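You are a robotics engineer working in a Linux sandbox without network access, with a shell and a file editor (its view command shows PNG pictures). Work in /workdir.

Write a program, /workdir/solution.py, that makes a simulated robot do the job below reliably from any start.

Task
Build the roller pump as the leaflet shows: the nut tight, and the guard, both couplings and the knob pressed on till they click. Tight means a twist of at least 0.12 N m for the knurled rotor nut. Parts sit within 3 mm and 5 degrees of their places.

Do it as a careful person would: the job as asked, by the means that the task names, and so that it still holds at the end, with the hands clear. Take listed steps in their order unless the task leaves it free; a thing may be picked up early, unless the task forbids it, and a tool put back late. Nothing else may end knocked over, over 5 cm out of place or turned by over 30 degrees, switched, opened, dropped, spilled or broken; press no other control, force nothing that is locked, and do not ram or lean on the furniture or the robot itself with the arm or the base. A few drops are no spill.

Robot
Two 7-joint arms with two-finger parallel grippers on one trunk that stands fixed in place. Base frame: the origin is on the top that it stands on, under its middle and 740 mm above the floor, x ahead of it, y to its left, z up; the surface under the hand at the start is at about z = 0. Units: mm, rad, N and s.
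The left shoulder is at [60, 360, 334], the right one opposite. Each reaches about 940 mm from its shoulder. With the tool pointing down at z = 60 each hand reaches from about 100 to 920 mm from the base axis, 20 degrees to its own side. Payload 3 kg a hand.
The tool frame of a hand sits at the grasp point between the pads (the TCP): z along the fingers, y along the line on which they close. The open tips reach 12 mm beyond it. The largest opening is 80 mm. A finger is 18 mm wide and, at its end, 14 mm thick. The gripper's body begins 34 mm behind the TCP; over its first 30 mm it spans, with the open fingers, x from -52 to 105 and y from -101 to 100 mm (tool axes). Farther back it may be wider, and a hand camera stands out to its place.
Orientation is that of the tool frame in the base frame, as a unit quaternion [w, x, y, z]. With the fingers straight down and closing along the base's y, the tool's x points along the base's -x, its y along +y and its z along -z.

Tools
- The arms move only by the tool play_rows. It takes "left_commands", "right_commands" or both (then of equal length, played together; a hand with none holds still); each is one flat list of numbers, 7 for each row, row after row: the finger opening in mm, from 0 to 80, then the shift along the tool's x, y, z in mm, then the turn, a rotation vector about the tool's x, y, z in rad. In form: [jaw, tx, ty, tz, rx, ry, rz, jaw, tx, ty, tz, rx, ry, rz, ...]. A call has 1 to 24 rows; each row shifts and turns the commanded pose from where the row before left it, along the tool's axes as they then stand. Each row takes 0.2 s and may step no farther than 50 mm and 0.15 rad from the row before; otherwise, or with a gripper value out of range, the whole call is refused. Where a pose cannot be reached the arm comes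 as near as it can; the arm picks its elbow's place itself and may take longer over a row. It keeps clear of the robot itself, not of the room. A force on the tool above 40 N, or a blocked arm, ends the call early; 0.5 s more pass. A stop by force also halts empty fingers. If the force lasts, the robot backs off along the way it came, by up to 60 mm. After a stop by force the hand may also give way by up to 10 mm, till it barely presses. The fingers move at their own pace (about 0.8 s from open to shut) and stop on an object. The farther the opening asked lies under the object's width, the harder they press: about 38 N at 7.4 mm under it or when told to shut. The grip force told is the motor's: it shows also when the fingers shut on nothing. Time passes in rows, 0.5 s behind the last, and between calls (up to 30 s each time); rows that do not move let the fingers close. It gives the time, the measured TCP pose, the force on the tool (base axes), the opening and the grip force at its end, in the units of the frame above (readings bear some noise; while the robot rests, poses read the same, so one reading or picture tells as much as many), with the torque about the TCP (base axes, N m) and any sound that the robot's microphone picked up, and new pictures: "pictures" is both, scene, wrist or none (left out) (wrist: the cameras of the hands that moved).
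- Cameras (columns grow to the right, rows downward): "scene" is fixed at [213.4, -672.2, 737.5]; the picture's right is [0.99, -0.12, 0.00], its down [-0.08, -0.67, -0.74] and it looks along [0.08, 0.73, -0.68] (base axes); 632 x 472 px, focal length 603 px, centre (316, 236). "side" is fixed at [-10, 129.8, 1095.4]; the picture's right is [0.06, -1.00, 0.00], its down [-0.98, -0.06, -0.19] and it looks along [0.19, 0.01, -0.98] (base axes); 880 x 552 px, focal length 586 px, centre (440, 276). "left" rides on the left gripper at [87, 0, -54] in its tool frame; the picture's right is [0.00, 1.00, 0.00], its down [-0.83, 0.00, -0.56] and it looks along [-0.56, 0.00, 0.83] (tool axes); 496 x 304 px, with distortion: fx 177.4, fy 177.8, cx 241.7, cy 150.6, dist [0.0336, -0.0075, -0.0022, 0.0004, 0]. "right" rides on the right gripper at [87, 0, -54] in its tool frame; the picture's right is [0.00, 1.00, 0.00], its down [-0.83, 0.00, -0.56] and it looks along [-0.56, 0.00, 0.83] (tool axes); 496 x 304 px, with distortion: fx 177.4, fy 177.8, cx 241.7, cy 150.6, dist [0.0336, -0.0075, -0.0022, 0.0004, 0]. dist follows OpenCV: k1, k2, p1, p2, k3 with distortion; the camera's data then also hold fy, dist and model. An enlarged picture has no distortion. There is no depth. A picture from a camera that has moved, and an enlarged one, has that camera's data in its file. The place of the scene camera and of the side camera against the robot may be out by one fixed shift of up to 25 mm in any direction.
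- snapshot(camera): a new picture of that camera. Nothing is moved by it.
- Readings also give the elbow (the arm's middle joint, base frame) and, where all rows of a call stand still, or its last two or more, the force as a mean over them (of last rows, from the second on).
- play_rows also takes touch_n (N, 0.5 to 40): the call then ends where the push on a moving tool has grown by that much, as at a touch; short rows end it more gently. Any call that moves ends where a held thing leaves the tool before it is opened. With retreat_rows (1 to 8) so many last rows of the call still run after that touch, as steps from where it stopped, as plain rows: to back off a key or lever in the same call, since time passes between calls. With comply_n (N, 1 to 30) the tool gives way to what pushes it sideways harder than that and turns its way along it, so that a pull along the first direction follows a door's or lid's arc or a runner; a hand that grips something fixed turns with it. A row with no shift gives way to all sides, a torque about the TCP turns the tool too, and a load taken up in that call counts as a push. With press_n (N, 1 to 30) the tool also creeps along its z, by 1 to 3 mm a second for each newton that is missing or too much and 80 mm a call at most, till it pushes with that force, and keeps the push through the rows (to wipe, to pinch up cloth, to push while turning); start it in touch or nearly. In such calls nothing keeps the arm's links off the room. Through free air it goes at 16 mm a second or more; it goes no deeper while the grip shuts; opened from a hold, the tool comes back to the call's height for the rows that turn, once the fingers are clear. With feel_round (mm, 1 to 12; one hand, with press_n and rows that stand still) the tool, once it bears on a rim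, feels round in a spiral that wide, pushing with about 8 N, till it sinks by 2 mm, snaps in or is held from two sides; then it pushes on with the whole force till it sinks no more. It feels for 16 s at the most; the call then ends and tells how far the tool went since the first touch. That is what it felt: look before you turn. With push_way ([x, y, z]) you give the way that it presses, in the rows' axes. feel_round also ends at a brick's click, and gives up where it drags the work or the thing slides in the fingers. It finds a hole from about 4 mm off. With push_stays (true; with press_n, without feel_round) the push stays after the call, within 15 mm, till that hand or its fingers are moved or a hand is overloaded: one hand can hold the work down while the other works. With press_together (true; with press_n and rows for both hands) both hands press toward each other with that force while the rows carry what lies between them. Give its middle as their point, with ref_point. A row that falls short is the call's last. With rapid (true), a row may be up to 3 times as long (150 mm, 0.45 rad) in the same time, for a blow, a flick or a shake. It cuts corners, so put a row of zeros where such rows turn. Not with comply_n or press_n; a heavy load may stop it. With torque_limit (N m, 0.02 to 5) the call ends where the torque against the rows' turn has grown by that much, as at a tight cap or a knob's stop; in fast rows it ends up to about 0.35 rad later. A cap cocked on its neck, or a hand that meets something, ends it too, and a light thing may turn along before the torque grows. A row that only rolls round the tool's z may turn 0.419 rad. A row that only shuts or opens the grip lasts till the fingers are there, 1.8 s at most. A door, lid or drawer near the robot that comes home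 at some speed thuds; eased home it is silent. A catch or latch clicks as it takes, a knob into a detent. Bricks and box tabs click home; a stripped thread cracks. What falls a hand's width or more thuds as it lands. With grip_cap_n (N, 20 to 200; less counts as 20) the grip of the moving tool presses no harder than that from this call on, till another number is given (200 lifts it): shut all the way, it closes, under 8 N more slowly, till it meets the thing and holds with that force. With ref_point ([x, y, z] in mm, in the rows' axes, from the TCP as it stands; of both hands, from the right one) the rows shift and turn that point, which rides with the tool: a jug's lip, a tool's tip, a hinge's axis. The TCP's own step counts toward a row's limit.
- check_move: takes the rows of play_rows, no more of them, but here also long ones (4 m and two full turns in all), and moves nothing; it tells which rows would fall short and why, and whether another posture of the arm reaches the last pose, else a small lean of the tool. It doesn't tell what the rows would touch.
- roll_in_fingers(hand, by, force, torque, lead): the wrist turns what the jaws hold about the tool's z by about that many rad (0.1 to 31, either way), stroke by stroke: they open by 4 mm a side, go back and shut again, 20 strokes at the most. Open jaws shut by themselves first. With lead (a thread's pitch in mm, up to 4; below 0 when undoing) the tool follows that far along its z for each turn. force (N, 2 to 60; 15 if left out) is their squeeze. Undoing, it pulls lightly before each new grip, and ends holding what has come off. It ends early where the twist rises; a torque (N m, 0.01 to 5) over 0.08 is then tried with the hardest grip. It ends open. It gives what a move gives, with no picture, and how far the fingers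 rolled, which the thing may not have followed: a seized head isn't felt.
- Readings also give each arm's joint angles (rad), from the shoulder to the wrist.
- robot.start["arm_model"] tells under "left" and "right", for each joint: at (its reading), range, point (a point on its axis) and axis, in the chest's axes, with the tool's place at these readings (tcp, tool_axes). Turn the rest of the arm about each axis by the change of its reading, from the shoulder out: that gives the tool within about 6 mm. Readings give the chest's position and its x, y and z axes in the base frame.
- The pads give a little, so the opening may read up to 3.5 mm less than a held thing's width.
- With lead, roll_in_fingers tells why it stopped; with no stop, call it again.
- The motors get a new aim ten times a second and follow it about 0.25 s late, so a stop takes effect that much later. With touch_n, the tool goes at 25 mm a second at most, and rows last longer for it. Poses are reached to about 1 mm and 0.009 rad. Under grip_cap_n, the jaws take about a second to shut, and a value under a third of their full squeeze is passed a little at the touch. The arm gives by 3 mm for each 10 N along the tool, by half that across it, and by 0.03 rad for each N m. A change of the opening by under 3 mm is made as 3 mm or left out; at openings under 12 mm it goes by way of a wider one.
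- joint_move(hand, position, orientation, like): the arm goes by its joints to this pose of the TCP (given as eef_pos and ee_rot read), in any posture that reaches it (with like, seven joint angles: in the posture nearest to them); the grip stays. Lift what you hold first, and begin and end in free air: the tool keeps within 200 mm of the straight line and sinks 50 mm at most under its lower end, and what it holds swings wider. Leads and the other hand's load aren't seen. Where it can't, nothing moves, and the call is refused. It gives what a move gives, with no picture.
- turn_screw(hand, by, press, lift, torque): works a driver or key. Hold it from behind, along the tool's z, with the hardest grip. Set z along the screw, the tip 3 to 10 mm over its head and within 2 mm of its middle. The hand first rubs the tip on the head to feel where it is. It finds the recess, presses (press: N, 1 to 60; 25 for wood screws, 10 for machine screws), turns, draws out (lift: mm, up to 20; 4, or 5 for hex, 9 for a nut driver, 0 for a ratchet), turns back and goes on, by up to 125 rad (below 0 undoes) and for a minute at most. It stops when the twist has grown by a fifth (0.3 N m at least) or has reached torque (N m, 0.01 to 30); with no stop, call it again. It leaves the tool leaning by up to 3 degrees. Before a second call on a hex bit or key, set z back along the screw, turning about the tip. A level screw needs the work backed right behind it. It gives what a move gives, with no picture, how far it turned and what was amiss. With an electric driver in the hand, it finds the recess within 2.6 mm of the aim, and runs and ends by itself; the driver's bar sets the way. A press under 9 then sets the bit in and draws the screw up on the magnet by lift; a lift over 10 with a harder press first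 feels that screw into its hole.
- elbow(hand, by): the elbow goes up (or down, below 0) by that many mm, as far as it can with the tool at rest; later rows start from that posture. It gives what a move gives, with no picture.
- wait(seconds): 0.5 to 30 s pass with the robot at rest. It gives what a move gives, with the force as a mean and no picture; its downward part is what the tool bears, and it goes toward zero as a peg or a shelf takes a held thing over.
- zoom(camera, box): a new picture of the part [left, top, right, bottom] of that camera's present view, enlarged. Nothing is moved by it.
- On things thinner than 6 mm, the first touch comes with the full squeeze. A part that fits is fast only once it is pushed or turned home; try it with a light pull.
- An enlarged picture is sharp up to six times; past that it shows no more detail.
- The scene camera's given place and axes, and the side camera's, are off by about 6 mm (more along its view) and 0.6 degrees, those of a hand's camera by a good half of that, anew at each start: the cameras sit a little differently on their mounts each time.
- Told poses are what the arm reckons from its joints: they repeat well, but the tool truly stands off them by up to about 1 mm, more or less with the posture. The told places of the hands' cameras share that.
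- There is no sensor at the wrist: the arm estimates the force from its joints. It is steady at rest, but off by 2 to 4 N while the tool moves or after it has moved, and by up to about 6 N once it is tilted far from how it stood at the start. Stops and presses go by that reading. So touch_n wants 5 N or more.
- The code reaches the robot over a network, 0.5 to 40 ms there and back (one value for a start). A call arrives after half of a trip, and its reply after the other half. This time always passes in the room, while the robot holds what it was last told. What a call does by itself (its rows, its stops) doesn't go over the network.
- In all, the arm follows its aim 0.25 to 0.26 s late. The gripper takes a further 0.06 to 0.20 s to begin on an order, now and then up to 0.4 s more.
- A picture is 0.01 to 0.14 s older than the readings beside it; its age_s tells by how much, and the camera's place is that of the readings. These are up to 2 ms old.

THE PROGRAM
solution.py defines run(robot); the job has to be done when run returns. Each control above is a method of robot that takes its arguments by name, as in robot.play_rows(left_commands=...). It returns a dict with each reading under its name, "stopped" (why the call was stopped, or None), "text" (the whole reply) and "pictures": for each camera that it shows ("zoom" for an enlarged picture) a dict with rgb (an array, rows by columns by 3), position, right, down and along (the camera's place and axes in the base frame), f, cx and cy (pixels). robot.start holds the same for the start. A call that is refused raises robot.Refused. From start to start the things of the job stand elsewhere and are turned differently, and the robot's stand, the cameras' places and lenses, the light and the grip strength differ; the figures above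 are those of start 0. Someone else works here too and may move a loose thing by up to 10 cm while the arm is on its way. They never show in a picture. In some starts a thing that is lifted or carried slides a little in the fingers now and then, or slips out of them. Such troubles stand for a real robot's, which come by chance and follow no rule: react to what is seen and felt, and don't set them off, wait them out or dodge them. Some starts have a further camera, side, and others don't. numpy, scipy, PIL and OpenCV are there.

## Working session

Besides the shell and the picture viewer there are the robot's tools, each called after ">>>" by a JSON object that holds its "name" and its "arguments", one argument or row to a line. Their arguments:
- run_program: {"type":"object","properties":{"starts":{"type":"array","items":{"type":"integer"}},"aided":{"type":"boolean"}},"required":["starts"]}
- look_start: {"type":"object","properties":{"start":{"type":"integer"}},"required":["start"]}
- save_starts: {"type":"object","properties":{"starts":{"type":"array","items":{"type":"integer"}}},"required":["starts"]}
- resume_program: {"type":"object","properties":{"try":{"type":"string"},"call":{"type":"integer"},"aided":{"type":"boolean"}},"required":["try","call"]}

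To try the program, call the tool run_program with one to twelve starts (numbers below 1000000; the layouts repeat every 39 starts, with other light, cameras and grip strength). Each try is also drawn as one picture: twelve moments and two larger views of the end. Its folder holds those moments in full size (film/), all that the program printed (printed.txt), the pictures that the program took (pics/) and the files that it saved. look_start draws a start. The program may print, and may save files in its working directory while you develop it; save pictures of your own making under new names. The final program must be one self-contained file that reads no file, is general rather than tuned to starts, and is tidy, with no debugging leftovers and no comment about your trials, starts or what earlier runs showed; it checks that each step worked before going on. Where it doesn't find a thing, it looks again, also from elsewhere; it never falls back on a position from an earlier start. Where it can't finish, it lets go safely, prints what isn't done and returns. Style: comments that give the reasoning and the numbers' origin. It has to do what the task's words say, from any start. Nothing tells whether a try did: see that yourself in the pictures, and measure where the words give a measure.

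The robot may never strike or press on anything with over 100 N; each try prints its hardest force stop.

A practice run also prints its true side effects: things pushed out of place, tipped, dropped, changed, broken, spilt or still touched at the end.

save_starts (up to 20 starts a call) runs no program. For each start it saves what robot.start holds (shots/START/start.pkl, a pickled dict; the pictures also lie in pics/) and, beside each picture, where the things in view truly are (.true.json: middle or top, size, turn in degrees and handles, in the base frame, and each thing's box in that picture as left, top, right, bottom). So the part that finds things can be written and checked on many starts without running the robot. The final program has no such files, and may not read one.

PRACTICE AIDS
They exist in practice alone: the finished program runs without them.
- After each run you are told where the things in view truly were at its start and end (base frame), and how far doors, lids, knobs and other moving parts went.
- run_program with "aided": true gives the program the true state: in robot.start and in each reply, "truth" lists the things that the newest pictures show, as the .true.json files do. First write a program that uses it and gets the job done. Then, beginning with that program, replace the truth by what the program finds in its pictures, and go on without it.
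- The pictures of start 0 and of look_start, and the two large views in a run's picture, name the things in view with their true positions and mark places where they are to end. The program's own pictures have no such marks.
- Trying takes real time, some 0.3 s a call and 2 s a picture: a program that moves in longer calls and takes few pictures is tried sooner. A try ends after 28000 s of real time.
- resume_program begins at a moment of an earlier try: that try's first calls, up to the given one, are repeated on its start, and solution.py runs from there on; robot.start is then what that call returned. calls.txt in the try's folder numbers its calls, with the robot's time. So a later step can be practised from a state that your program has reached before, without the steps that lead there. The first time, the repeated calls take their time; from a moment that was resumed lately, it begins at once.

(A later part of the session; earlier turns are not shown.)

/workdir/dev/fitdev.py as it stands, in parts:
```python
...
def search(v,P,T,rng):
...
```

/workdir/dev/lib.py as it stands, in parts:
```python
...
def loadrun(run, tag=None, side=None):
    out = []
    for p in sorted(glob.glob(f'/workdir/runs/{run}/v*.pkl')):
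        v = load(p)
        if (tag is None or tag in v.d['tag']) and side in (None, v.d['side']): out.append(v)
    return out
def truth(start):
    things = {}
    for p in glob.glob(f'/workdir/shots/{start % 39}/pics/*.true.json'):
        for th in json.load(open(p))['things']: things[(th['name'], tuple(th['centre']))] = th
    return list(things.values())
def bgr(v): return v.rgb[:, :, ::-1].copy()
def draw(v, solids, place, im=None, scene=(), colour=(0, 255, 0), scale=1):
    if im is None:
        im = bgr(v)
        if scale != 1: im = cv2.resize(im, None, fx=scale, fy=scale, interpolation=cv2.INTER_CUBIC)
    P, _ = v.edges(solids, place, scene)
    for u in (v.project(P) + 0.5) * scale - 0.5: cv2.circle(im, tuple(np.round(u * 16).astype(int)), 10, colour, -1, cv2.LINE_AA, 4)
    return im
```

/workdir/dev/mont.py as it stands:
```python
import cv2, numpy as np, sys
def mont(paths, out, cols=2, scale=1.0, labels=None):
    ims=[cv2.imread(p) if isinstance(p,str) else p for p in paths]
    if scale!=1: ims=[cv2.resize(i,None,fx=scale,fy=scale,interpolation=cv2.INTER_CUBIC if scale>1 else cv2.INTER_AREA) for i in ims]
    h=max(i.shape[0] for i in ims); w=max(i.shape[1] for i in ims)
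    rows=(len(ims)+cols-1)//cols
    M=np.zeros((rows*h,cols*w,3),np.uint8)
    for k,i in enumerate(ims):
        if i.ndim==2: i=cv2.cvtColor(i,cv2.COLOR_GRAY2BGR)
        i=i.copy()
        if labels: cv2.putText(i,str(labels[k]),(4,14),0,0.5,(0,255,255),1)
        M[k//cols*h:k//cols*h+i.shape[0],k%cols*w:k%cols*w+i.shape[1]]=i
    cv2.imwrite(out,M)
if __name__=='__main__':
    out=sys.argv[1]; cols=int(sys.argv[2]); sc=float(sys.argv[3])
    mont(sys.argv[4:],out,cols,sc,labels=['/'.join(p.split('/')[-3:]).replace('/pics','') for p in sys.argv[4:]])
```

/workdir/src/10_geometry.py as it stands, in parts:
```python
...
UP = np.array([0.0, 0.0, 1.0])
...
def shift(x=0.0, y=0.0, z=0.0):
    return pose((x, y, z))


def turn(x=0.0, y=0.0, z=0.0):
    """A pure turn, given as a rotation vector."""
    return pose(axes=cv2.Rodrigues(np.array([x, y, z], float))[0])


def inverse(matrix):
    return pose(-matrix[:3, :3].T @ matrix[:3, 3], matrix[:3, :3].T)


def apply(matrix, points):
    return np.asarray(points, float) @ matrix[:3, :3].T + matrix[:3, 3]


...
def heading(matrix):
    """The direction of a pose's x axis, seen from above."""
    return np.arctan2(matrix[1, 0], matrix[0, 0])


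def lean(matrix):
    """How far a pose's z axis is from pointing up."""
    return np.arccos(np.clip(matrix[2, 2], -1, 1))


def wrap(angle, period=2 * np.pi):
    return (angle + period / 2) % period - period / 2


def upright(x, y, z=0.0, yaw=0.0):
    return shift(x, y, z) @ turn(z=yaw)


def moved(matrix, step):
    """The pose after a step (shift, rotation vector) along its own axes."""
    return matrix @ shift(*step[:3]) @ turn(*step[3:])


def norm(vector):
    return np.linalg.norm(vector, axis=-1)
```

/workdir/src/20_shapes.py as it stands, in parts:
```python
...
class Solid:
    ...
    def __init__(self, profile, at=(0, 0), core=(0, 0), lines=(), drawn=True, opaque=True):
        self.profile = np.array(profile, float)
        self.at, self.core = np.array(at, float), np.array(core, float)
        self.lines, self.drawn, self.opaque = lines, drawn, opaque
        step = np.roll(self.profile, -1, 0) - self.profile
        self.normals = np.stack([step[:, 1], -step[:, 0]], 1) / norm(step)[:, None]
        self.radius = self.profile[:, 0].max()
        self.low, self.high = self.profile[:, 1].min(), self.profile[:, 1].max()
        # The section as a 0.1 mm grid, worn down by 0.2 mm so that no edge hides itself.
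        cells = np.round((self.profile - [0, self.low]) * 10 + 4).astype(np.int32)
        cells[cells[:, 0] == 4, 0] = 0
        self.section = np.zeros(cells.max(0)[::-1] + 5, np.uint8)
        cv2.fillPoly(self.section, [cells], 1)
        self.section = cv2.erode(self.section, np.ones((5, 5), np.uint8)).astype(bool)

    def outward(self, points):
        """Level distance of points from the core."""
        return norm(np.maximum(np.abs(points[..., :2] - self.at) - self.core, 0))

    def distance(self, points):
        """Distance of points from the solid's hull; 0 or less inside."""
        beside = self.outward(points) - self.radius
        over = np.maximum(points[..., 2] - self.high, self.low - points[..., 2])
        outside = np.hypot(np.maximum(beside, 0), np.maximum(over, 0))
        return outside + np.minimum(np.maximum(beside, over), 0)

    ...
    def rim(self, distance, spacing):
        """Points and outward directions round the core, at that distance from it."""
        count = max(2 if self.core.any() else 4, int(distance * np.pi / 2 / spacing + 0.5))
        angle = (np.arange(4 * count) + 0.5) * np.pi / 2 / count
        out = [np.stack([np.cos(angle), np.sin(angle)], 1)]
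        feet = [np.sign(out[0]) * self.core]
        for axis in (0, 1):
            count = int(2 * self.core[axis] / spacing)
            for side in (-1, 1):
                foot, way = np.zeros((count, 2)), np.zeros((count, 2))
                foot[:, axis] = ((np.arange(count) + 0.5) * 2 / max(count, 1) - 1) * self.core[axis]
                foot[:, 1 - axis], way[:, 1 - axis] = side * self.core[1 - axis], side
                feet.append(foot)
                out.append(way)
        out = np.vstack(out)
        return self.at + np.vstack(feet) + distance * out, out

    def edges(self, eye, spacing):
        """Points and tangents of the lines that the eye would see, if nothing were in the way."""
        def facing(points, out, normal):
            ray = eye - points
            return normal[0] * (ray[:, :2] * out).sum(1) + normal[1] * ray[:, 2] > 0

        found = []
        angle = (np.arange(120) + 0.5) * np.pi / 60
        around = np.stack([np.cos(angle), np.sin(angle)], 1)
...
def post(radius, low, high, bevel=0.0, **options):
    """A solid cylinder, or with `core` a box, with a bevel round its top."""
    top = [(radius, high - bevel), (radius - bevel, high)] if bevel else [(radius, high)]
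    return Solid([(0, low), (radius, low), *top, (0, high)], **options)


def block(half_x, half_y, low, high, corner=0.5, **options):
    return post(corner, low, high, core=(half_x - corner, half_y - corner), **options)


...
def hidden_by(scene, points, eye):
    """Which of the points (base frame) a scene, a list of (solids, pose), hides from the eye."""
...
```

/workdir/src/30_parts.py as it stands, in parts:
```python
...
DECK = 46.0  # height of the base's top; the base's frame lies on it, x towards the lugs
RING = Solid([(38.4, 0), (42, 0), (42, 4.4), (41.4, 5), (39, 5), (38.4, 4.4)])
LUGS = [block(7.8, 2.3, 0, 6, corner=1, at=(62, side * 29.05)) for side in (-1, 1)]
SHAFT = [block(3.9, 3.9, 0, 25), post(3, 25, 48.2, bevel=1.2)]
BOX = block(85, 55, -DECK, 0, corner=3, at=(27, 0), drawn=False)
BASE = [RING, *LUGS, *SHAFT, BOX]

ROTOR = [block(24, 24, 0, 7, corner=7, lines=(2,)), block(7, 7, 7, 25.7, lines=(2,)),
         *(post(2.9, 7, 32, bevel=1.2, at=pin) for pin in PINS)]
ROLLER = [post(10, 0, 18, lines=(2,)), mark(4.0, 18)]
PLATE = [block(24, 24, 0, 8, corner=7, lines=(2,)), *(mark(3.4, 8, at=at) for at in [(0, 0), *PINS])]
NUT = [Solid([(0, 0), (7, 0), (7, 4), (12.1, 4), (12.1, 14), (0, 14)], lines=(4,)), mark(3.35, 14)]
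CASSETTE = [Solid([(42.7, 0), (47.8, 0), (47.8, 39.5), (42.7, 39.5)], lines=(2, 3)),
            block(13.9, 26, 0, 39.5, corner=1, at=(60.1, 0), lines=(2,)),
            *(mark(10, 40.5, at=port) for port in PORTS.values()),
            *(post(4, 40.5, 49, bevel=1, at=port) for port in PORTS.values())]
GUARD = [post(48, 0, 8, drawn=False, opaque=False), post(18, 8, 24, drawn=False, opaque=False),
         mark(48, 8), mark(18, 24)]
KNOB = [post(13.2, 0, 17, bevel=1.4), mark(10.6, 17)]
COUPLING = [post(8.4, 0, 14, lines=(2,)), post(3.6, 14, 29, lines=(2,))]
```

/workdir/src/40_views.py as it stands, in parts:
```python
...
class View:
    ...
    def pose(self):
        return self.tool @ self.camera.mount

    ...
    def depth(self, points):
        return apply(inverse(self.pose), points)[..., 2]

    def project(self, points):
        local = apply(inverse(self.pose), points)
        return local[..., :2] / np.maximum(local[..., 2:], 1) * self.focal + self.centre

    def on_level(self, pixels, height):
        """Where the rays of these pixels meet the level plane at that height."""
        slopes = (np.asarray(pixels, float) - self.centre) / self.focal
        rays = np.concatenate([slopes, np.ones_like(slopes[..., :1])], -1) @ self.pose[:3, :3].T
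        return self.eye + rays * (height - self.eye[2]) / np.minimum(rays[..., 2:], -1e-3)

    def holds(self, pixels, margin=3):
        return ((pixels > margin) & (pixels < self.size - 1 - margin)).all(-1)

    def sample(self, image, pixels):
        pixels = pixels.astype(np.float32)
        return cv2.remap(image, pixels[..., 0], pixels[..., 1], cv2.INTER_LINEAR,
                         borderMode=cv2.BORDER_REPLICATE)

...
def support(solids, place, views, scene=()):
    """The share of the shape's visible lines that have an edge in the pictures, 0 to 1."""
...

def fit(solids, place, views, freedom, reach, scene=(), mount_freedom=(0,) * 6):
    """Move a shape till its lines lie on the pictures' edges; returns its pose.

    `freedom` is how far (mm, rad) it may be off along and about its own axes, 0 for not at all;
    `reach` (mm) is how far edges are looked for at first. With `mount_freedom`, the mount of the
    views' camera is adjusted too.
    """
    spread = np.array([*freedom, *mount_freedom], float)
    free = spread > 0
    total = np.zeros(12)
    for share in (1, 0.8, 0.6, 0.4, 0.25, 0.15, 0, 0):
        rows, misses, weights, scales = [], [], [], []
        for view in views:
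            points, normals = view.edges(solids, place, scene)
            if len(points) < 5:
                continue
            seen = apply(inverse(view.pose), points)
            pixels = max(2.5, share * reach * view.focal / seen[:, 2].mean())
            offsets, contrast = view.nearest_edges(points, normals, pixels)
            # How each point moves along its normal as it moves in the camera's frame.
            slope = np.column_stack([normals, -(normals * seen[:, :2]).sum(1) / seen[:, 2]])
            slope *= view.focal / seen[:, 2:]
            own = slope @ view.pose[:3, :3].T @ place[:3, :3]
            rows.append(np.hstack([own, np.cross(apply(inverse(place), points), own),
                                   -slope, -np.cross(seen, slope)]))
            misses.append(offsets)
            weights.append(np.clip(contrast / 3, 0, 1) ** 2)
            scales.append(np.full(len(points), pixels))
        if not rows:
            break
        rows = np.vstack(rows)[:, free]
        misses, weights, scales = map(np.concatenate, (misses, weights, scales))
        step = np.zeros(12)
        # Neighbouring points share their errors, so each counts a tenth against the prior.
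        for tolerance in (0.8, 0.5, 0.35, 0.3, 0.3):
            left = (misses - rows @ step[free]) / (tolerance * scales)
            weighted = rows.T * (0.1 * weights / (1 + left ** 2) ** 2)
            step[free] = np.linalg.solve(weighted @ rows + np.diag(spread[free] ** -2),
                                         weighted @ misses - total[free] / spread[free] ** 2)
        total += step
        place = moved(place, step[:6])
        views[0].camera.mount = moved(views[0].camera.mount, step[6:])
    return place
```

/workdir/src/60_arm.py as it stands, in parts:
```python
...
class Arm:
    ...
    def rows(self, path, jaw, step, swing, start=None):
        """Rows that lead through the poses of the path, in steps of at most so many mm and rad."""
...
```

```bash
cd /workdir/runs/014_start15 && python3 - <<'E'
L=[l.rstrip() for l in open('reach.txt')]
n=len(L)//2
for a,b in zip(L[:n],L[n:]): print(f'{a[5:]:30s}',' '.join(b.split()[-3:]))
import re
def short(l):
    p=l.split(' ',4); t=p[4]
    if 'every' in t: return p[3]+':ok'
    why=re.search(r'row \d+: (.*?);',t).group(1).replace('the arm would meet ','').replace(' at its end (1 is at the shoulder)','').replace("the robot's ",'').replace('the ','').replace('joint ','j')
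    tail='OTHER' if 'another posture' in t else ''
    m=re.search(r'turned by \[(.*?), (.*?), ',t)
    if m: tail+=f'({float(m.group(1)):.2f},{float(m.group(2)):.2f})'
    return f'{p[3]}:{why}{tail}'
L=[l for l in open('texts.txt')]
for key in ['left 11 256','right 11 256','right 40 -229','left 193 341']:
    print(key,' '.join(short(l) for l in L if l.startswith(key+' ')))
E
```

```text
11 256 ..... ..... .....       ..... ..... .....
26 207 ...o. ..... ...#.       ..##. ..... ...#.
40 -229 ..#.. ..... .o...      ..... ..... .o...
68 -205 .###. .#... .##..      .o.o. .o... .##o.
193 341 ..oo. ..... .o#o.      ..#.. ..... .o#..
189 416 .ooo. ..... .o##.      .o... ..... .o...
247 -335 .###. .###. ..##.     .o#o. .##o. ####.
175 -456 ..... ..... .....     .ooo. ...o. .###.
202 -531 ..... ..... .....     o###o ##### #####
210 -314 .###. ...o. ..##.     .ooo. ...o. .###.
225 383 .ooo. .o.o. .###.      .##.. .#... .#...
152 240 .ooo. ..... .###.      .###. ..... .###.
left 11 256 -0.45/-80:j2, 4 -0.45/-40:j2, 4, 7 -0.45/0:j2, 4 -0.45/40:j4 -0.45/80:j2, 4 0.45/-80:j2, 4 0.45/-40:j2, 4 0.45/0:j2, 4 0.45/40:j2, 4 0.45/80:j2, 4 0.85/-80:j2, 4 0.85/-40:body 0.85/0:body 0.85/40:body 0.85/80:body
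right 11 256 -0.45/-80:other arm -0.45/-40:body -0.45/0:body -0.45/40:body -0.45/80:body 0.45/-80:other arm 0.45/-40:other arm 0.45/0:body 0.45/40:other arm 0.45/80:body 0.85/-80:other arm 0.85/-40:other arm 0.85/0:other arm(0.24,-0.10) 0.85/40:body 0.85/80:body
right 40 -229 -0.45/-80:j4 -0.45/-40:j4(-0.24,-0.05) -0.45/0:j4(-0.04,0.23) -0.45/40:j4, 7 -0.45/80:j2, 4 0.45/-80:j4 0.45/-40:j2, 4(-0.49,-0.09) 0.45/0:j2, 4(-0.42,0.28) 0.45/40:j2, 4 0.45/80:j2, 4 0.85/-80:body 0.85/-40:bodyOTHER 0.85/0:body(0.04,-0.17) 0.85/40:body 0.85/80:body
left 193 341 -0.45/-80:j4 -0.45/-40:body(-0.16,0.17) -0.45/0:bodyOTHER -0.45/40:j4OTHER -0.45/80:j4 0.45/-80:j2, 4 0.45/-40:j2, 4(0.04,0.24) 0.45/0:body(-0.28,0.42) 0.45/40:body(-0.28,0.44) 0.45/80:j4 0.85/-80:body 0.85/-40:bodyOTHER 0.85/0:ok 0.85/40:bodyOTHER 0.85/80:body
```

```bash
cd /workdir
python3 - <<'E'
p='/workdir/src/40_views.py'; s=open(p).read()
s=s.replace('''def fit(solids, place, views, freedom, reach, scene=(), mount_freedom=(0,) * 6):
    """Move a shape till its lines lie on the pictures' edges; returns its pose.

    `freedom` is how far (mm, rad) it may be off along and about its own axes, 0 for not at all;
    `reach` (mm) is how far edges are looked for at first. With `mount_freedom`, the mount of the
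    views' camera is adjusted too.
    """
    spread = np.array([*freedom, *mount_freedom], float)
''','''def fit(solids, place, views, freedom, reach, scene=(), about=None, mount_freedom=(0,) * 6):
    """Move a shape till its lines lie on the pictures' edges; returns its pose.

    `freedom` is how far (mm, rad) it may be off along and about its own axes, or those of the
    pose `about`; `reach` (mm) is how far edges are looked for at first. With `mount_freedom`,
    the mount of the views' camera is adjusted too.
    """
    frame = place if about is None else about
    within = inverse(frame) @ place
    spread = np.array([*freedom, *mount_freedom], float)
''')
s=s.replace('''            own = slope @ view.pose[:3, :3].T @ place[:3, :3]
            rows.append(np.hstack([own, np.cross(apply(inverse(place), points), own),''','''            own = slope @ view.pose[:3, :3].T @ frame[:3, :3]
            rows.append(np.hstack([own, np.cross(apply(inverse(frame), points), own),''')
s=s.replace('''        place = moved(place, step[:6])
''','''        frame = moved(frame, step[:6])
        place = frame @ within
''')
open(p,'w').write(s)
E
cat >> src/30_parts.py <<'E'


def lying(radius, middle):
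    """A round part on its side, its axis along x and the height `middle` over the origin."""
    return shift(z=radius) @ turn(y=np.pi / 2) @ shift(z=-middle)


@dataclass(eq=False)
class Kind:
    """What is known of a part before it is seen."""
    name: str
    solids: list
    colour: str
    band: tuple  # inner and outer radius and height of the patch of that colour, seen from above
    period: float  # the turn about its z after which it looks the same; 0 if it is round
    rests: list = field(default_factory=lambda: [pose()])  # the ways it can lie on a table
    tinted: int = 2  # how many of its solids, from the first on, have the colour

    def __post_init__(self):
        self.height = max(solid.high for solid in self.solids)
        self.radius = max(norm(solid.at) + norm(solid.core) + solid.radius for solid in self.solids)
        self.cloud = np.vstack([solid.filling() for solid in self.solids[:self.tinted]])


@dataclass(eq=False)
class Thing:
    """A part where it was seen, with the share of its outline that the picture bore out."""
    kind: Kind
    place: np.ndarray
    score: float = 1.0

    @property
    def middle(self):
        return apply(self.place, [0, 0, self.kind.height / 2])


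QUARTER, WHOLE = np.pi / 2, 2 * np.pi
base = Kind("pump base", BASE, "dark", (38, 43, 3), WHOLE, tinted=3)
rotor = Kind("rotor", ROTOR, "orange", (0, 24, 7), QUARTER)
roller = Kind("roller", ROLLER, "grey", (0, 11, 14), 0, tinted=1)
plate = Kind("plate", PLATE, "yellow", (0, 24, 6), QUARTER, tinted=1)
nut = Kind("nut", NUT, "dark", (0, 12, 10), 0, tinted=1)
cassette = Kind("cassette", CASSETTE, "teal", (38, 52, 30), WHOLE)
guard = Kind("guard", GUARD, "grey", (0, 47, 8), 0, tinted=1)
knob = Kind("knob", KNOB, "grey", (0, 13, 12), 0, tinted=1)
inlet = Kind("inlet coupling", COUPLING, "blue", (0, 10, 9), 0, [lying(8.4, 10)])
outlet = Kind("outlet coupling", COUPLING, "red", (0, 10, 9), 0, [lying(8.4, 10)])
E
python3 - <<'E'
p='/workdir/src/20_shapes.py'; s=open(p).read()
s=s.replace('''    def edges(self, eye, spacing):''','''    def filling(self):
        """Points spread through the solid, more of them in a bigger one."""
        spacing = max(3.0, (self.radius + self.core.max()) / 4)
        inner = self.profile[:, 0].min() or -self.core.min()
        distances = np.linspace(inner, self.radius, 3 + int((self.radius - inner) / spacing))[1:-1]
        heights = np.linspace(self.low, self.high, 3 + int((self.high - self.low) / spacing))[1:-1]
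        level = np.vstack([self.rim(distance, spacing)[0] for distance in distances])
        return np.vstack([np.column_stack([level, np.full(len(level), z)]) for z in heights])

    def edges(self, eye, spacing):''')
s=s.replace('''        count = max(2 if self.core.any() else 4, int(distance * np.pi / 2 / spacing + 0.5))''','''        count = max(2 if self.core.any() else 3, int(distance * np.pi / 2 / spacing + 0.5))''')
open(p,'w').write(s)
E
cat > src/50_finding.py <<'E'

# ---------------------------------------------------------------------------------------------
# Finding things: patches of colour say where to look, the outline says what is there
# ---------------------------------------------------------------------------------------------

WORK_AREA = np.array([[-40.0, -640.0], [660.0, 640.0]])  # what lies beyond is out of reach

# Hue (degrees), its tolerance and least strength, in log colour ratios against the table's wood.
# Taking them against the wood cancels the camera's colour cast and exposure.
HUES = {"red": (5, 22, 0.25), "orange": (-42, 24, 0.25), "yellow": (-90, 22, 0.25),
        "teal": (168, 26, 0.22), "blue": (120, 22, 0.42)}


def grid(low, high, spacing, height):
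    """Level points from corner to corner, as an array of rows (y) by columns (x) by 3."""
    x, y = np.meshgrid(*(np.arange(a, b + 1e-6, spacing) for a, b in zip(low, high)))
    return np.dstack([x, y, np.full(x.shape, float(height))])


def shows(view, points, scene=()):
    """Which of the points lie in the picture, with nothing known in front of them."""
    seen = view.holds(view.project(points)) & (view.depth(points) > 20)
    seen[seen] = ~hidden_by([*scene, *view.scene], points[seen], view.eye)
    return seen


def colours(view, scene=()):
    """For each colour name, a picture that is 1 where the view has that colour."""
    red, green, blue = cv2.split(np.log(cv2.GaussianBlur(np.float32(view.rgb), (0, 0), 0.8) + 8))
    tones = np.dstack([green, red - green, blue - green])
    table = grid(*WORK_AREA, 12, 0).reshape(-1, 3)
    table = table[shows(view, table, scene)]
    wood = view.sample(tones, view.project(table)[None])[0] if len(table) > 9 else tones[::9, ::9]
    light, warm, cool = cv2.split(tones - np.median(wood.reshape(-1, 3), 0))
    hue, strength = np.degrees(np.arctan2(cool, warm)), np.hypot(warm, cool)
    masks = {name: (np.abs(wrap(hue - middle, 360)) < tolerance) & (strength > least)
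             for name, (middle, tolerance, least) in HUES.items()}
    masks["dark"] = (light < -0.5) & (strength < 0.42)
    # Wood is warm, so whatever has no colour of its own looks bluish beside it.
    masks["grey"] = masks["dark"] | (np.abs(hue - 115) < 35) & (strength > 0.065) & (strength < 0.42)
    masks["not wood"] = masks["dark"] | (strength > 0.09)
    return {name: np.float32(mask) for name, mask in masks.items()}


def patches(view, mask, band, level):
    """Middles of the patches in a mask that fill the band and stand free of their surroundings."""
    inner, outer, height = band
    corners = view.on_level(view.size * [[0, 0], [0, 1], [1, 0], [1, 1]], level + height)[:, :2]
    low, high = np.maximum(corners.min(0), WORK_AREA[0]), np.minimum(corners.max(0), WORK_AREA[1])
    if (high - low < 4).any():
        return []
    points = grid(low, high, 2, level + height)
    pixels = view.project(points)
    flat = view.sample(mask, pixels) * view.holds(pixels)
    distance = norm(grid([-outer - 9] * 2, [outer + 9] * 2, 2, 0))
    inside = (distance >= inner) & (distance <= outer)
    beside = (distance <= outer + 9) & ((distance < inner - 3) | (distance > outer + 3))
    merit = cv2.filter2D(flat, -1, np.float32(inside / inside.sum() - beside / beside.sum()))
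    merit = cv2.GaussianBlur(merit, (0, 0), 1)
    peaks = (merit > 0.15) & (merit == cv2.dilate(merit, np.ones((int(outer) | 1,) * 2)))
    return points[peaks][np.argsort(-merit[peaks])] - height * UP


def filled(view, mask, kind, places):
    """For each pose of the part, the share of it that falls on the mask."""
    places = np.asarray(places)
    points = kind.cloud @ places[:, :3, :3].transpose(0, 2, 1) + places[:, None, :3, 3]
    pixels = view.project(points)
    return (view.sample(mask, pixels) * view.holds(pixels)).mean(1)


def settle(kind, place, views, reach, scene=()):
    """Fit a part that may slide and turn on the level face it rests on; returns a Thing."""
    pivot = shift(*apply(place, [0, 0, kind.height / 2]))
    turns = kind.period or lean(place) > 0.5
    place = fit(kind.solids, place, views, (reach, reach, 0, 0, 0, 0.15 if turns else 0), reach,
                scene, about=pivot)
    return Thing(kind, place, support(kind.solids, place, views, scene))


def recognise(kind, view, masks, spot, scene=()):
    """The part of this kind that best explains the patch at the spot, or None."""
    mask, found = masks[kind.colour], []
    for rest in kind.rests:
        period = WHOLE if 0.5 < lean(rest) < 2.6 else kind.period
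        yaws = np.arange(0, period, 0.12) if period else [0]
        spots = (spot + grid([-4, -4], [4, 4], 2, 0)).reshape(-1, 3)
        places = np.array([turn(z=yaw) @ rest for yaw in yaws])[:, None].repeat(len(spots), 1)
        places[..., :3, 3] += spots
        places = places.reshape(-1, 4, 4)
        # Of poses that fill the patch equally well, the one nearest its middle is taken.
        shares = filled(view, mask, kind, places)
        best = (shares - 0.004 * np.tile(norm(spots - spot), len(yaws))).argmax()
        if shares[best] > 0.3:
            found.append(settle(kind, places[best], [view], 4, scene))
    return max(found, key=lambda thing: thing.score, default=None)


def sightings(kinds, view, scene=(), level=0.0):
    """All parts of these kinds that the view may show on a level face, some of them doubtful."""
    masks, found = colours(view, scene), []
    for kind in kinds:
        for spot in patches(view, masks[kind.colour], kind.band, level)[:8]:
            if shows(view, (spot + kind.band[2] * UP)[None], scene)[0]:
                found.append(recognise(kind, view, masks, spot, scene))
    return [thing for thing in found if thing and thing.score > 0.35]


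def distinct(things):
    """The best of those sightings that would stand in each other's place."""
    kept = []
    for thing in sorted(things, key=lambda thing: -thing.score):
        if all(norm(thing.middle - other.middle) > 15 for other in kept):
            kept.append(thing)
    return kept


# A leaflet is 420 mm wide and leans back by 192 mm over its height of 265 mm. Its frame lies in
# the middle of its lower edge, with x up the face and z out of it.
LEAFLET = [block(164, 212, -90, 0, at=(164, 0))]
LEAFLET_LEAN = turn(y=-np.arctan2(265, 192))


def find_leaflets(views):
    """Poses of the leaflets: 420 mm of lower edge, with paper behind it and wood before it."""
    across = np.arange(-200, 201, 20)
    paper = apply(LEAFLET_LEAN, [(x, y, 0) for x in (5, 14) for y in across])
    front = [(x, y, 0) for x in (-14, -5) for y in across]
    ends = apply(LEAFLET_LEAN, [(x, side * y, 0) for x in (4, 9) for y in (220, 235, 250)
                                for side in (-1, 1)])
    points = grid((250, -1200), (800, 1200), 4, 0)
    votes = np.zeros(points.shape[:2], np.float32)
    for view in views:
        seen = shows(view, points.reshape(-1, 3)).reshape(votes.shape)
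        votes += (2 * view.sample(colours(view)["not wood"], view.project(points)) - 1) * seen
    votes = np.clip(votes, -1, 1)
    merits, yaws = [], np.arange(-0.3, 0.31, 0.03)
    for yaw in yaws:
        kernel = np.zeros((141, 141), np.float32)
        for probes, weight in ((paper, 0.5), (front, -0.35), (ends, -0.15)):
            cells = np.round(apply(turn(z=yaw), probes) / 4).astype(int) + 70
            np.add.at(kernel, (cells[:, 1], cells[:, 0]), weight / len(cells))
        merits.append(cv2.filter2D(votes, -1, kernel, borderType=cv2.BORDER_CONSTANT))
    merits, found = np.array(merits), []
    while merits.max() > 0.45:
        k, row, column = np.unravel_index(merits.argmax(), merits.shape)
        found.append(upright(*points[row, column], yaws[k]) @ LEAFLET_LEAN)
        print(found[-1][:2, 3], yaws[k], merits.max())  #DEV
        merits[:, max(row - 90, 0):row + 90] = 0
    return found
E
cat > dev/t_find.py <<'E'
exec(open('/workdir/dev/lib.py').read())
NAMES={'pump rotor':rotor,'nylon roller':roller,'rotor plate':plate,'knurled rotor nut':nut,'hose cassette':cassette,'rotor guard':guard,'speed knob':knob,'inlet coupling':inlet,'outlet coupling':outlet}
for run in sys.argv[1:] or [os.path.basename(r) for r in sorted(glob.glob('/workdir/runs/012_*'))]:
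    s=int(run.split('start')[1]); t0=time.time()
    T=truth(s); lf=[t for t in T if t['name']=='pump leaflet'][0]
    L=find_leaflets(loadrun(run,'whole'))
    scene=[(LEAFLET,p) for p in L]
    views=loadrun(run,'survey')
    B=distinct([t for v in views for t in sightings([base],v,scene,DECK)])
    print(s,'leaflet',[(p[:2,3]-lf['centre'][:2]+[96,0]).round().tolist()+[round(np.degrees(np.arctan2(-p[0,1],p[1,1]))-lf['yaw']-90)] for p in L],'base',[(b.place[:2,3].round().tolist(),round(np.degrees(heading(b.place))),round(b.score,2)) for b in B])
    scene.append((BASE,B[0].place))
    F=distinct([t for v in views for t in sightings(list(NAMES.values()),v,scene)])
    line=''
    for t in T:
        if t['name'] not in NAMES: continue
        k=NAMES[t['name']]; c=np.array(t['centre'][:2])
        m=[f for f in F if f.kind is k and norm((apply(f.place,[13,0,0]) if k is cassette else f.middle)[:2]-c)<14]
        if not m: line+=f' MISS {k.name}{c}'; continue
        F.remove(m[0]); p=m[0].place
        per=WHOLE if k in(inlet,outlet) else k.period
        yaw=np.arctan2(p[1,2],p[0,2]) if k in(inlet,outlet) else heading(p)
        line+=f' {k.name[:3]}{m[0].score:.2f}'+(f'/{np.degrees(wrap(yaw-np.radians(t["yaw"]),per)):.0f}' if per else '')
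    print('  ',line); print('   extra',' '.join(f'{f.kind.name[:3]}{f.middle[0]:.0f},{f.middle[1]:.0f}:{f.score:.2f}' for f in F),f'{time.time()-t0:.0f}s')
E
python3 dev/t_find.py
```

```text
14 leaflet [[7.0, 836.0, 2], [3.0, -12.0, 0], [223.0, 380.0, 2]] base [([278.0, -25.0], -90, 0.96)]
    rot0.58/6 rol0.86 rol0.89 rol0.88 rol0.59 pla0.96/0 cas0.89/0 nut0.98 gua1.00 inl0.79/-6 out1.00/-0 kno1.00
   extra rol276,470:0.68 rol276,583:0.67 rol281,-152:0.65 rol281,53:0.64 kno71,-276:0.57 out401,-150:0.56 rol278,551:0.55 gua437,-131:0.53 rol534,-164:0.51 kno441,536:0.50 rol540,544:0.48 nut370,508:0.47 nut3,2:0.47 rol70,276:0.47 kno-22,293:0.46 rol545,112:0.46 nut-14,16:0.45 rol425,-148:0.45 nut258,-142:0.44 kno21,454:0.42 kno561,110:0.42 rol527,-282:0.40 rol113,-167:0.40 inl-21,2:0.40 rot376,591:0.39 kno-20,-14:0.38 kno-20,-292:0.38 nut8,63:0.35 nut77,-644:0.35 6s
19 leaflet [[1.0, 5.0, 0], [13.0, 673.0, 2], [225.0, -475.0, -1]] base [([223.0, 23.0], -90, 0.97), ([379.0, -69.0], 137, 0.46), ([325.0, -8.0], -93, 0.39)]
    rot0.93/-0 rol0.91 rol0.87 rol0.83 rol0.91 pla0.74/16 cas0.89/0 nut0.99 gua1.00 inl0.84/0 out0.94/4 kno1.00
   extra nut219,643:0.77 rol223,600:0.68 rol227,106:0.62 nut231,520:0.57 inl321,-9:0.54 rol464,-70:0.53 nut387,589:0.51 kno-17,295:0.50 kno-18,-299:0.50 rol263,81:0.48 rol65,279:0.48 nut-19,-24:0.47 nut308,-30:0.46 gua9,7:0.45 kno227,-106:0.45 nut411,-17:0.45 kno469,34:0.44 nut382,-91:0.42 kno470,167:0.42 gua13,-10:0.41 rot323,640:0.40 rol474,316:0.39 nut-7,12:0.38 inl-22,2:0.38 kno69,-283:0.37 inl331,15:0.36 rol268,-599:0.35 5s
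2 leaflet [[1.0, 843.0, -2], [1.0, -5.0, 0], [221.0, 467.0, -4]] base [([276.0, -126.0], -91, 0.96), ([374.0, -133.0], 81, 0.44), ([386.0, -57.0], -174, 0.36)]
    rot0.90/0 rol0.87 rol0.87 rol0.80 rol0.87 pla0.70/-16 cas0.88/-0 nut0.95 gua0.99 inl0.86/-2 out0.60/2 kno0.84
   extra rol278,-251:0.78 rol274,484:0.73 nut272,450:0.73 nut273,364:0.65 out412,-51:0.64 nut255,573:0.61 rol274,-48:0.60 nut-18,17:0.57 kno435,431:0.57 gua11,5:0.56 rol362,354:0.55 kno-18,291:0.54 nut442,-40:0.53 rol69,274:0.53 nut335,-70:0.50 inl442,-73:0.50 kno295,553:0.49 kno66,-276:0.47 nut445,-58:0.46 kno261,554:0.46 nut291,597:0.46 nut268,597:0.45 nut378,-122:0.43 rol526,-166:0.43 out414,-13:0.42 rot371,491:0.40 nut-23,-14:0.38 rol67,439:0.38 kno-16,-290:0.36 5s
20 leaflet [[4.0, 1.0, 0], [264.0, -467.0, 0], [48.0, 749.0, 0], [-228.0, -879.0, 0]] base [([280.0, 172.0], -90, 1.0), ([314.0, 350.0], 97, 0.35)]
    rot0.95/0 rol0.89 rol0.88 rol0.91 rol0.99 pla0.91/-1 cas0.70/16 nut0.91 gua1.00 inl0.87/2 out0.96/-1 kno1.00
   extra rol282,250:0.75 kno177,-608:0.73 rol176,-588:0.70 kno277,55:0.64 out186,-641:0.61 kno62,-272:0.56 rol-20,291:0.56 out193,-590:0.54 kno-18,29:0.53 kno491,165:0.52 rol73,275:0.49 gua14,5:0.49 nut274,373:0.47 nut182,-561:0.47 rol322,230:0.47 kno-19,-285:0.46 out145,68:0.45 inl314,441:0.43 nut266,-447:0.40 nut-22,-40:0.39 rol369,639:0.39 rol489,313:0.39 nut221,-447:0.39 rol312,402:0.37 nut319,322:0.37 kno-20,-8:0.36 rol434,-447:0.35 5s
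23 leaflet [[2.0, -7.0, 0], [14.0, 881.0, 2], [234.0, 425.0, 2]] base [([275.0, -32.0], -90, 0.93)]
    rot0.94/0 rol0.92 rol0.92 rol0.85 rol0.92 pla0.67/-16 cas0.90/1 nut0.94 gua0.92 inl0.91/-0 out0.93/5 kno0.88
   extra kno272,590:0.73 inl276,468:0.71 rol271,547:0.70 rol272,-151:0.66 rol277,53:0.62 kno433,532:0.61 kno-17,-289:0.58 kno-17,288:0.55 nut-21,13:0.53 kno56,-276:0.53 inl80,165:0.51 kno510,-330:0.50 rol66,273:0.50 kno526,66:0.49 rol513,-164:0.49 nut140,129:0.48 out66,138:0.48 nut538,75:0.48 gua2,5:0.45 rot368,592:0.42 nut125,61:0.42 rol167,-312:0.41 nut263,643:0.41 kno191,-345:0.41 nut117,98:0.41 kno-17,37:0.40 kno3,-457:0.36 nut-17,-4:0.35 5s
35 leaflet [[-4.0, -1.0, 1], [0.0, 839.0, 4], [-168.0, -769.0, 4]] base [([177.0, 23.0], -91, 0.96), ([307.0, -27.0], -92, 0.36), ([287.0, -90.0], 166, 0.36)]
    rot0.95/0 rol0.86 rol0.87 rol0.87 rol0.86 pla1.00/1 cas0.48/0 nut0.96 gua1.00 inl0.76/-1 out0.91/3 kno0.98
   extra rol175,105:0.72 kno341,-83:0.64 nut181,523:0.63 rol166,601:0.58 rol327,-126:0.57 nut165,644:0.57 out312,-136:0.56 out326,-106:0.54 rol413,-171:0.54 nut262,496:0.54 out335,600:0.54 rol435,166:0.53 kno-20,291:0.50 rol183,-103:0.50 rol332,582:0.49 rol331,-598:0.47 nut259,561:0.47 rol276,-599:0.42 kno560,160:0.42 inl286,-110:0.41 nut-12,10:0.41 nut269,-74:0.40 nut343,-41:0.39 rot266,635:0.38 gua13,-5:0.38 inl277,-141:0.37 kno93,-166:0.36 6s
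38 leaflet [[-5.0, 811.0, 0], [3.0, -1.0, 0], [219.0, 359.0, 0]] base [([279.0, -31.0], -90, 0.99), ([460.0, -80.0], -1, 0.38), ([453.0, -37.0], 40, 0.35)]
    rot0.60/-7 rol0.89 rol0.88 rol0.81 rol0.77 pla1.00/-0 cas0.78/-0 nut1.00 gua1.00 inl0.97/-0 out0.95/-1 kno1.00
   extra rol282,-157:0.69 nut271,557:0.67 rol265,581:0.63 inl481,-21:0.57 rol277,48:0.56 kno61,271:0.55 kno-18,-298:0.51 out447,-21:0.51 kno73,-281:0.50 rol535,-166:0.50 kno431,532:0.50 gua535,-43:0.49 kno-22,285:0.49 nut-16,-23:0.44 rol496,-42:0.42 out441,13:0.41 inl275,465:0.39 nut464,-109:0.37 gua8,-6:0.36 rot366,589:0.35 rol291,643:0.35 5s
4 leaflet [[0.0, -2.0, 0], [20.0, 926.0, 2], [240.0, 370.0, 2], [-252.0, -682.0, 0]] base [([277.0, 70.0], -90, 1.0)]
    rot0.87/-0 rol0.87 rol0.96 rol0.96 rol0.94 pla0.74/-17 cas0.89/0 nut0.97 gua1.00 inl0.98/4 out0.73/1 kno1.00
   extra out95,111:0.72 inl277,570:0.70 rol279,152:0.69 kno435,637:0.55 rol271,-51:0.55 rol272,643:0.53 rol66,275:0.52 nut28,141:0.52 kno-17,290:0.49 rol504,-166:0.48 gua9,-5:0.47 rol89,-169:0.45 rol33,115:0.43 kno216,156:0.42 nut27,158:0.42 nut365,610:0.42 inl65,120:0.41 inl-18,-2:0.41 kno505,-266:0.38 kno12,455:0.38 nut1,66:0.36 nut200,-644:0.35 inl70,82:0.35 5s
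8 leaflet [[-3.0, -12.0, 0], [-3.0, 828.0, 0], [217.0, 356.0, -2]] base [([173.0, -74.0], -91, 0.96)]
    rot0.74/-0 rol0.83 rol0.88 rol0.86 rol0.83 pla1.00/0 cas0.46/-60 nut0.99 gua0.90 inl0.85/-4 out0.99/-5 kno0.95
   extra nut171,538:0.71 nut185,423:0.71 rol178,-200:0.68 rol432,-168:0.64 nut154,631:0.59 rol435,497:0.58 kno158,610:0.57 out144,48:0.57 rol178,8:0.57 nut338,489:0.55 kno442,92:0.54 out231,-211:0.54 nut-20,20:0.53 kno-18,-290:0.53 kno60,-276:0.51 nut184,627:0.51 nut277,-175:0.50 kno64,281:0.47 rol-20,295:0.47 rol328,-248:0.46 gua9,-0:0.45 inl238,-171:0.40 kno196,607:0.39 nut236,-152:0.38 nut-25,-10:0.36 5s
9 leaflet [[-5.0, 802.0, 0], [-1.0, -6.0, 0], [215.0, 430.0, 0]] base [([272.0, -132.0], -90, 0.99)]
    rot0.85/1 rol0.90 rol0.85 rol0.89 rol0.90 pla0.99/-0 MISS cassette[ 426. -156.] nut1.00 gua0.95 inl0.97/-1 out0.99/-0 kno0.91
   extra rol274,-256:0.85 kno274,482:0.76 inl414,-214:0.66 gua427,-177:0.63 rol278,-51:0.62 kno434,429:0.61 rol68,269:0.60 rol362,350:0.58 kno271,445:0.57 kno258,547:0.57 out452,-210:0.57 cas427,-150:0.56 kno-18,285:0.54 nut461,-184:0.54 gua10,-7:0.52 rol63,-281:0.52 nut254,566:0.52 kno-20,-296:0.52 kno292,550:0.51 nut-19,10:0.51 rol-21,-22:0.47 nut281,594:0.47 rot369,488:0.44 inl-21,-41:0.42 rol67,433:0.41 nut0,60:0.41 rol5,-73:0.40 rol315,-64:0.40 rol451,-167:0.39 nut402,-172:0.36 5s
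```

```bash
cd /workdir && python3 - <<'E'
p='src/20_shapes.py'; s=open(p).read()
a=s.index('    def filling('); b=s.index('    def edges(')
s=s[:a]+'''    def filling(self):
        """Points just under the solid's outside, which show how far its patch should reach."""
        spacing = max(3.0, (self.radius + self.core.max()) / 8)
        level = self.rim(self.radius - 0.7, spacing)[0]
        heights = np.linspace(self.low + 0.7, self.high - 0.7, 3)
        return np.vstack([np.column_stack([level, np.full(len(level), z)]) for z in heights])

'''+s[b:]
s=s.replace('''        beside = self.outward(points) - self.radius
''','''        outward = self.outward(points)
        beside = np.maximum(outward - self.radius, self.bore - outward)
''').replace("""Distance of points from the solid's hull; 0 or less inside.""","""Distance of points from the solid, taken as a plain tube; 0 or less inside.""")
s=s.replace('''        self.radius = self.profile[:, 0].max()
''','''        self.bore, self.radius = self.profile[:, 0].min() or -np.inf, self.profile[:, 0].max()
''')
open(p,'w').write(s)
p='src/30_parts.py'; s=open(p).read()
s=s.replace('''BOX = block(85, 55, -DECK, 0, corner=3, at=(27, 0), drawn=False)
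BASE = [RING, *LUGS, *SHAFT, BOX]''','''BOX = [block(88, 55, -DECK, 0, corner=3, at=(22, 0), drawn=False),
       block(114, 14, -DECK, 10 - DECK, at=(22, 0), drawn=False)]  # and its two bolted tabs
BASE = [RING, *LUGS, *SHAFT, *BOX]''')
open(p,'w').write(s)
p='src/50_finding.py'; s=open(p).read()
s=s.replace('''        spots = (spot + grid([-4, -4], [4, 4], 2, 0)).reshape(-1, 3)
''','''        slack = max(4, kind.radius / 8)
        spots = (spot + grid([-slack] * 2, [slack] * 2, slack / 3, 0)).reshape(-1, 3)
''').replace("shares - 0.004 *","shares - 0.002 *").replace("np.arange(0, period, 0.12)","np.arange(0, period, 0.1)").replace("places[best], [view], 4, scene","places[best], [view], 5, scene")
s=s.replace('''    merits, found = np.array(merits), []
''','''    merits, found = np.array(merits) * (np.abs(points[..., 0] - 510) < 150), []
''')
a=s.index('def sightings('); b=s.index('def distinct(')
s=s[:a]+'''def sightings(kinds, views, scene=(), level=0.0):
    """All parts of these kinds that the views may show on a level face, some of them doubtful.

    Big parts come first, so that their ports and pins aren't taken for small parts.
    """
    masks, scene, found = [colours(view, scene) for view in views], list(scene), []
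    for kind in sorted(kinds, key=lambda kind: -kind.radius):
        seen = []
        for view, mask in zip(views, masks):
            spots = np.reshape(patches(view, mask[kind.colour], kind.band, level), (-1, 3))
            for spot in spots[shows(view, spots + kind.band[2] * UP, scene)][:10]:
                seen.append(recognise(kind, view, mask, spot, scene))
        seen = distinct(thing for thing in seen if thing and thing.score > 0.4)
        if kind.radius > 30 and seen and seen[0].score > 0.65:
            seen = seen[:1]  # there is only one of each of the big parts
            scene.append((kind.solids, seen[0].place))
        found += seen
    return distinct(found)


'''+s[b:]
s=s.replace("        print(found[-1][:2, 3], yaws[k], merits.max())  #DEV\n","")
s+='''

# What stands of the robot itself on the table: the camera mast, and each arm's foot and column.
ROBOT = [([post(58, 0, 110), post(30, 110, 700)], pose()),
         *(([block(118, 98, 0, 18, corner=40, at=(-42, 0)), post(80, 18, 400)], shift(60, y))
           for y in (-360, 360))]
'''
open(p,'w').write(s)
p='dev/t_find.py'; s=open(p).read()
s=s.replace("scene=[(LEAFLET,p) for p in L]","scene=[(LEAFLET,p) for p in L]+ROBOT").replace("distinct([t for v in views for t in sightings([base],v,scene,DECK)])","sightings([base],views,scene,DECK)").replace("distinct([t for v in views for t in sightings(list(NAMES.values()),v,scene)])","sightings(list(NAMES.values()),views,scene)")
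s=s.replace("for f in F),","for f in F if f.score>0.5),")
open(p,'w').write(s)
E
python3 dev/t_find.py
```

```text
14 leaflet [[7.0, 836.0, 2], [3.0, -12.0, 0]] base [([278.0, -25.0], -90, 0.96)]
    rot0.93/-1 rol0.87 rol0.89 rol0.87 rol0.89 pla0.96/0 cas0.91/0 nut0.98 gua1.00 inl0.74/0 out1.00/-0 kno1.00
   extra kno275,488:0.80 rol281,-151:0.73 nut286,476:0.69 rol276,584:0.68 rol281,53:0.66 rol270,549:0.64 rol441,536:0.62 rol541,545:0.57 rol536,-165:0.56 6s
19 leaflet [[1.0, 5.0, 0], [13.0, 673.0, 2]] base [([223.0, 23.0], -90, 0.96)]
    rot0.94/-0 rol0.90 rol0.87 rol0.83 rol0.92 pla0.98/-0 cas0.51/5 nut0.99 gua1.00 inl0.80/-0 out0.98/-1 kno1.00
   extra kno471,34:0.74 kno219,642:0.73 rol236,543:0.73 rol220,524:0.72 rol465,-12:0.70 rol226,106:0.65 nut220,606:0.65 nut314,-29:0.59 rol385,589:0.58 rol230,-109:0.55 rol213,545:0.55 kno470,2:0.53 nut338,-65:0.52 kno473,168:0.52 rol407,-17:0.52 rol464,-70:0.50 6s
2 leaflet [[1.0, 843.0, -2], [1.0, -5.0, 0]] base [([276.0, -126.0], -90, 0.97)]
    rot0.92/0 rol0.87 rol0.86 rol0.86 rol0.90 pla0.93/-0 cas0.89/-0 nut0.96 gua0.99 inl0.85/-0 out0.72/3 kno0.84
   extra rol258,590:0.79 kno278,-50:0.77 rol278,-251:0.77 rol271,370:0.75 nut338,-135:0.72 rol274,449:0.72 kno280,485:0.69 nut289,576:0.68 kno260,555:0.64 kno530,-97:0.61 rol436,433:0.58 nut288,592:0.57 rol362,354:0.57 rol438,-43:0.56 kno531,-162:0.52 rol526,-70:0.52 nut333,-63:0.52 kno352,-114:0.50 5s
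20 leaflet [[4.0, 1.0, 0], [48.0, 749.0, 0]] base [([280.0, 172.0], -90, 1.0)]
    rot0.96/-1 rol0.91 rol0.88 rol0.94 rol0.99 pla0.91/-0 cas0.83/-0 nut0.92 gua1.00 inl0.88/0 out0.96/-1 kno1.00
   extra out186,-644:0.82 inl296,-605:0.78 rol279,-614:0.77 kno177,-591:0.77 rol282,250:0.76 rol178,-607:0.72 kno280,-596:0.71 rol488,53:0.65 rol315,325:0.63 kno492,110:0.60 inl285,-635:0.56 kno294,-565:0.55 rol493,-1:0.55 rol270,377:0.55 kno190,-110:0.53 5s
23 leaflet [[2.0, -7.0, 0], [14.0, 881.0, 2]] base [([275.0, -32.0], -90, 0.93)]
    rot0.94/0 rol0.92 rol0.93 rol0.86 rol0.88 pla0.99/0 cas0.89/1 nut0.94 gua0.97 inl0.90/0 out0.92/-1 kno0.91
   extra kno269,-147:0.76 kno277,589:0.76 rol270,546:0.72 nut278,473:0.70 kno516,-187:0.65 rol262,492:0.63 rol277,52:0.63 nut113,75:0.62 rol434,535:0.62 rol533,545:0.61 rol521,-75:0.59 out66,136:0.57 kno529,64:0.53 5s
35 leaflet [[-4.0, -1.0, 1], [0.0, 839.0, 4]] base [([177.0, 23.0], -90, 0.96)]
    rot0.95/0 rol0.88 rol0.70 rol0.91 rol0.88 pla1.00/0 cas0.91/0 nut0.96 gua1.00 inl0.71/-0 out0.94/-3 kno0.97
   extra nut324,-122:0.76 rol417,-188:0.76 rol174,102:0.75 rol181,521:0.69 kno422,-101:0.64 rol259,499:0.62 kno416,-167:0.60 rol331,587:0.60 kno161,641:0.58 rol420,-143:0.57 rol181,-104:0.57 rol165,601:0.55 rol436,166:0.54 kno426,-34:0.53 rol430,599:0.53 rol419,-83:0.51 6s
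38 leaflet [[-5.0, 811.0, 0], [3.0, -1.0, 0]] base [([279.0, -31.0], -90, 0.99)]
    rot0.93/1 rol0.89 rol0.90 rol0.83 rol0.78 pla1.00/-0 cas0.87/-0 nut1.00 gua1.00 inl0.96/-2 out0.95/-4 kno1.00
   extra rol282,-156:0.72 rol263,489:0.70 rol268,545:0.66 rol266,469:0.66 rol539,-163:0.61 nut274,590:0.60 rol538,-270:0.58 kno276,43:0.55 rol432,535:0.54 5s
4 leaflet [[0.0, -2.0, 0], [20.0, 926.0, 2]] base [([277.0, 70.0], -90, 1.0)]
    rot0.87/-0 rol0.88 rol0.95 rol0.92 rol0.94 pla1.00/0 cas0.92/-0 nut0.96 gua1.00 inl1.00/-0 out0.98/-2 kno1.00
   extra inl277,573:0.80 kno279,146:0.73 rol267,590:0.72 rol436,638:0.63 rol518,98:0.51 kno113,-136:0.51 5s
8 leaflet [[-3.0, -12.0, 0], [-3.0, 828.0, 0], [217.0, 356.0, -2]] base [([173.0, -74.0], -91, 0.96)]
    rot0.95/-0 rol0.90 rol0.90 rol0.85 rol0.84 pla1.00/-0 MISS cassette[ 292. -202.] nut1.00 gua0.91 inl0.88/0 out0.99/1 kno0.94
   extra rol207,-185:0.82 rol179,-200:0.77 rol325,-243:0.69 nut181,427:0.67 rol433,-167:0.67 rol173,498:0.65 rol337,489:0.62 nut172,544:0.61 rol177,8:0.60 rol438,500:0.58 out237,-207:0.57 nut344,-222:0.57 rol433,-109:0.56 kno438,83:0.55 inl233,-167:0.54 nut195,602:0.51 5s
9 leaflet [[-5.0, 802.0, 0], [-1.0, -6.0, 0]] base [([272.0, -132.0], -90, 0.99)]
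    rot0.96/-0 rol0.82 rol0.81 rol0.88 rol0.89 pla0.99/-0 cas0.86/-1 nut1.00 gua0.95 inl0.98/1 out0.98/-1 kno0.94
   extra rol267,383:0.77 rol274,-257:0.76 nut262,588:0.73 rol272,482:0.73 rol271,444:0.71 rol277,-53:0.65 kno258,550:0.61 nut464,-181:0.60 rol360,350:0.60 rol532,-163:0.59 rol435,435:0.59 rol529,-317:0.58 nut261,572:0.57 nut428,-109:0.55 nut285,588:0.54 rol278,546:0.52 rol529,-232:0.50 4s
```

```bash
cd /workdir && cat > /tmp/d.py <<'E'
exec(open('/workdir/dev/lib.py').read())
ims=[]
for run in ('012_start8','012_start19'):
    for v in loadrun(run,'survey'):
        m=colours(v)
        for spot in patches(v,m['teal'],cassette.band,0):
            t=recognise(cassette,v,m,spot)
            print(run,v.path[-8:],spot,t and (t.place[:2,3],np.degrees(heading(t.place)).round(),round(t.score,2)))
            if t:
                im=bgr(v); im[m['teal']>0]//=2; ims.append(draw(v,CASSETTE,t.place,im,colour=(0,0,255)))
mont(ims[:6],'/workdir/view/a.png',2,1)
E
python3 /tmp/d.py
```

```text
012_start8 v004.pkl [ 266.47 -117.81    0.  ] (array([ 266.98, -118.04]), np.float64(-56.0), 0.2)
012_start8 v006.pkl [ 231.31 -154.      0.  ] (array([ 227.69, -143.91]), np.float64(-87.0), 0.32)
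012_start8 v006.pkl [ 289.31 -204.      0.  ] (array([ 303.39, -202.39]), np.float64(171.0), 0.82)
012_start8 v007.pkl [ 305.05 -202.      0.  ] (array([ 304.18, -202.35]), np.float64(-58.0), 0.47)
012_start8 v007.pkl [ 265.05 -280.      0.  ] None
012_start8 v008.pkl [ 289.08 -201.69    0.  ] (array([ 303.27, -202.61]), np.float64(171.0), 0.84)
012_start8 v009.pkl [ 305.51 -202.65    0.  ] (array([ 303.79, -202.56]), np.float64(47.0), 0.46)
012_start8 v009.pkl [497.51   5.35   0.  ] None
012_start8 v009.pkl [ 265.51 -122.65    0.  ] None
012_start19 v002.pkl [535.61 231.42   0.  ] None
012_start19 v004.pkl [371.17 -40.15   0.  ] (array([371.23, -42.31]), np.float64(147.0), 0.89)
012_start19 v004.pkl [367.17  47.85   0.  ] (array([364.09,  47.74]), np.float64(-115.0), 0.25)
012_start19 v004.pkl [537.17 231.85   0.  ] None
012_start19 v009.pkl [375.15 -46.24   0.  ] (array([376.74, -42.64]), np.float64(152.0), 0.51)
012_start19 v009.pkl [341.15  33.76   0.  ] (array([344.22,  41.76]), np.float64(-85.0), 0.21)
```

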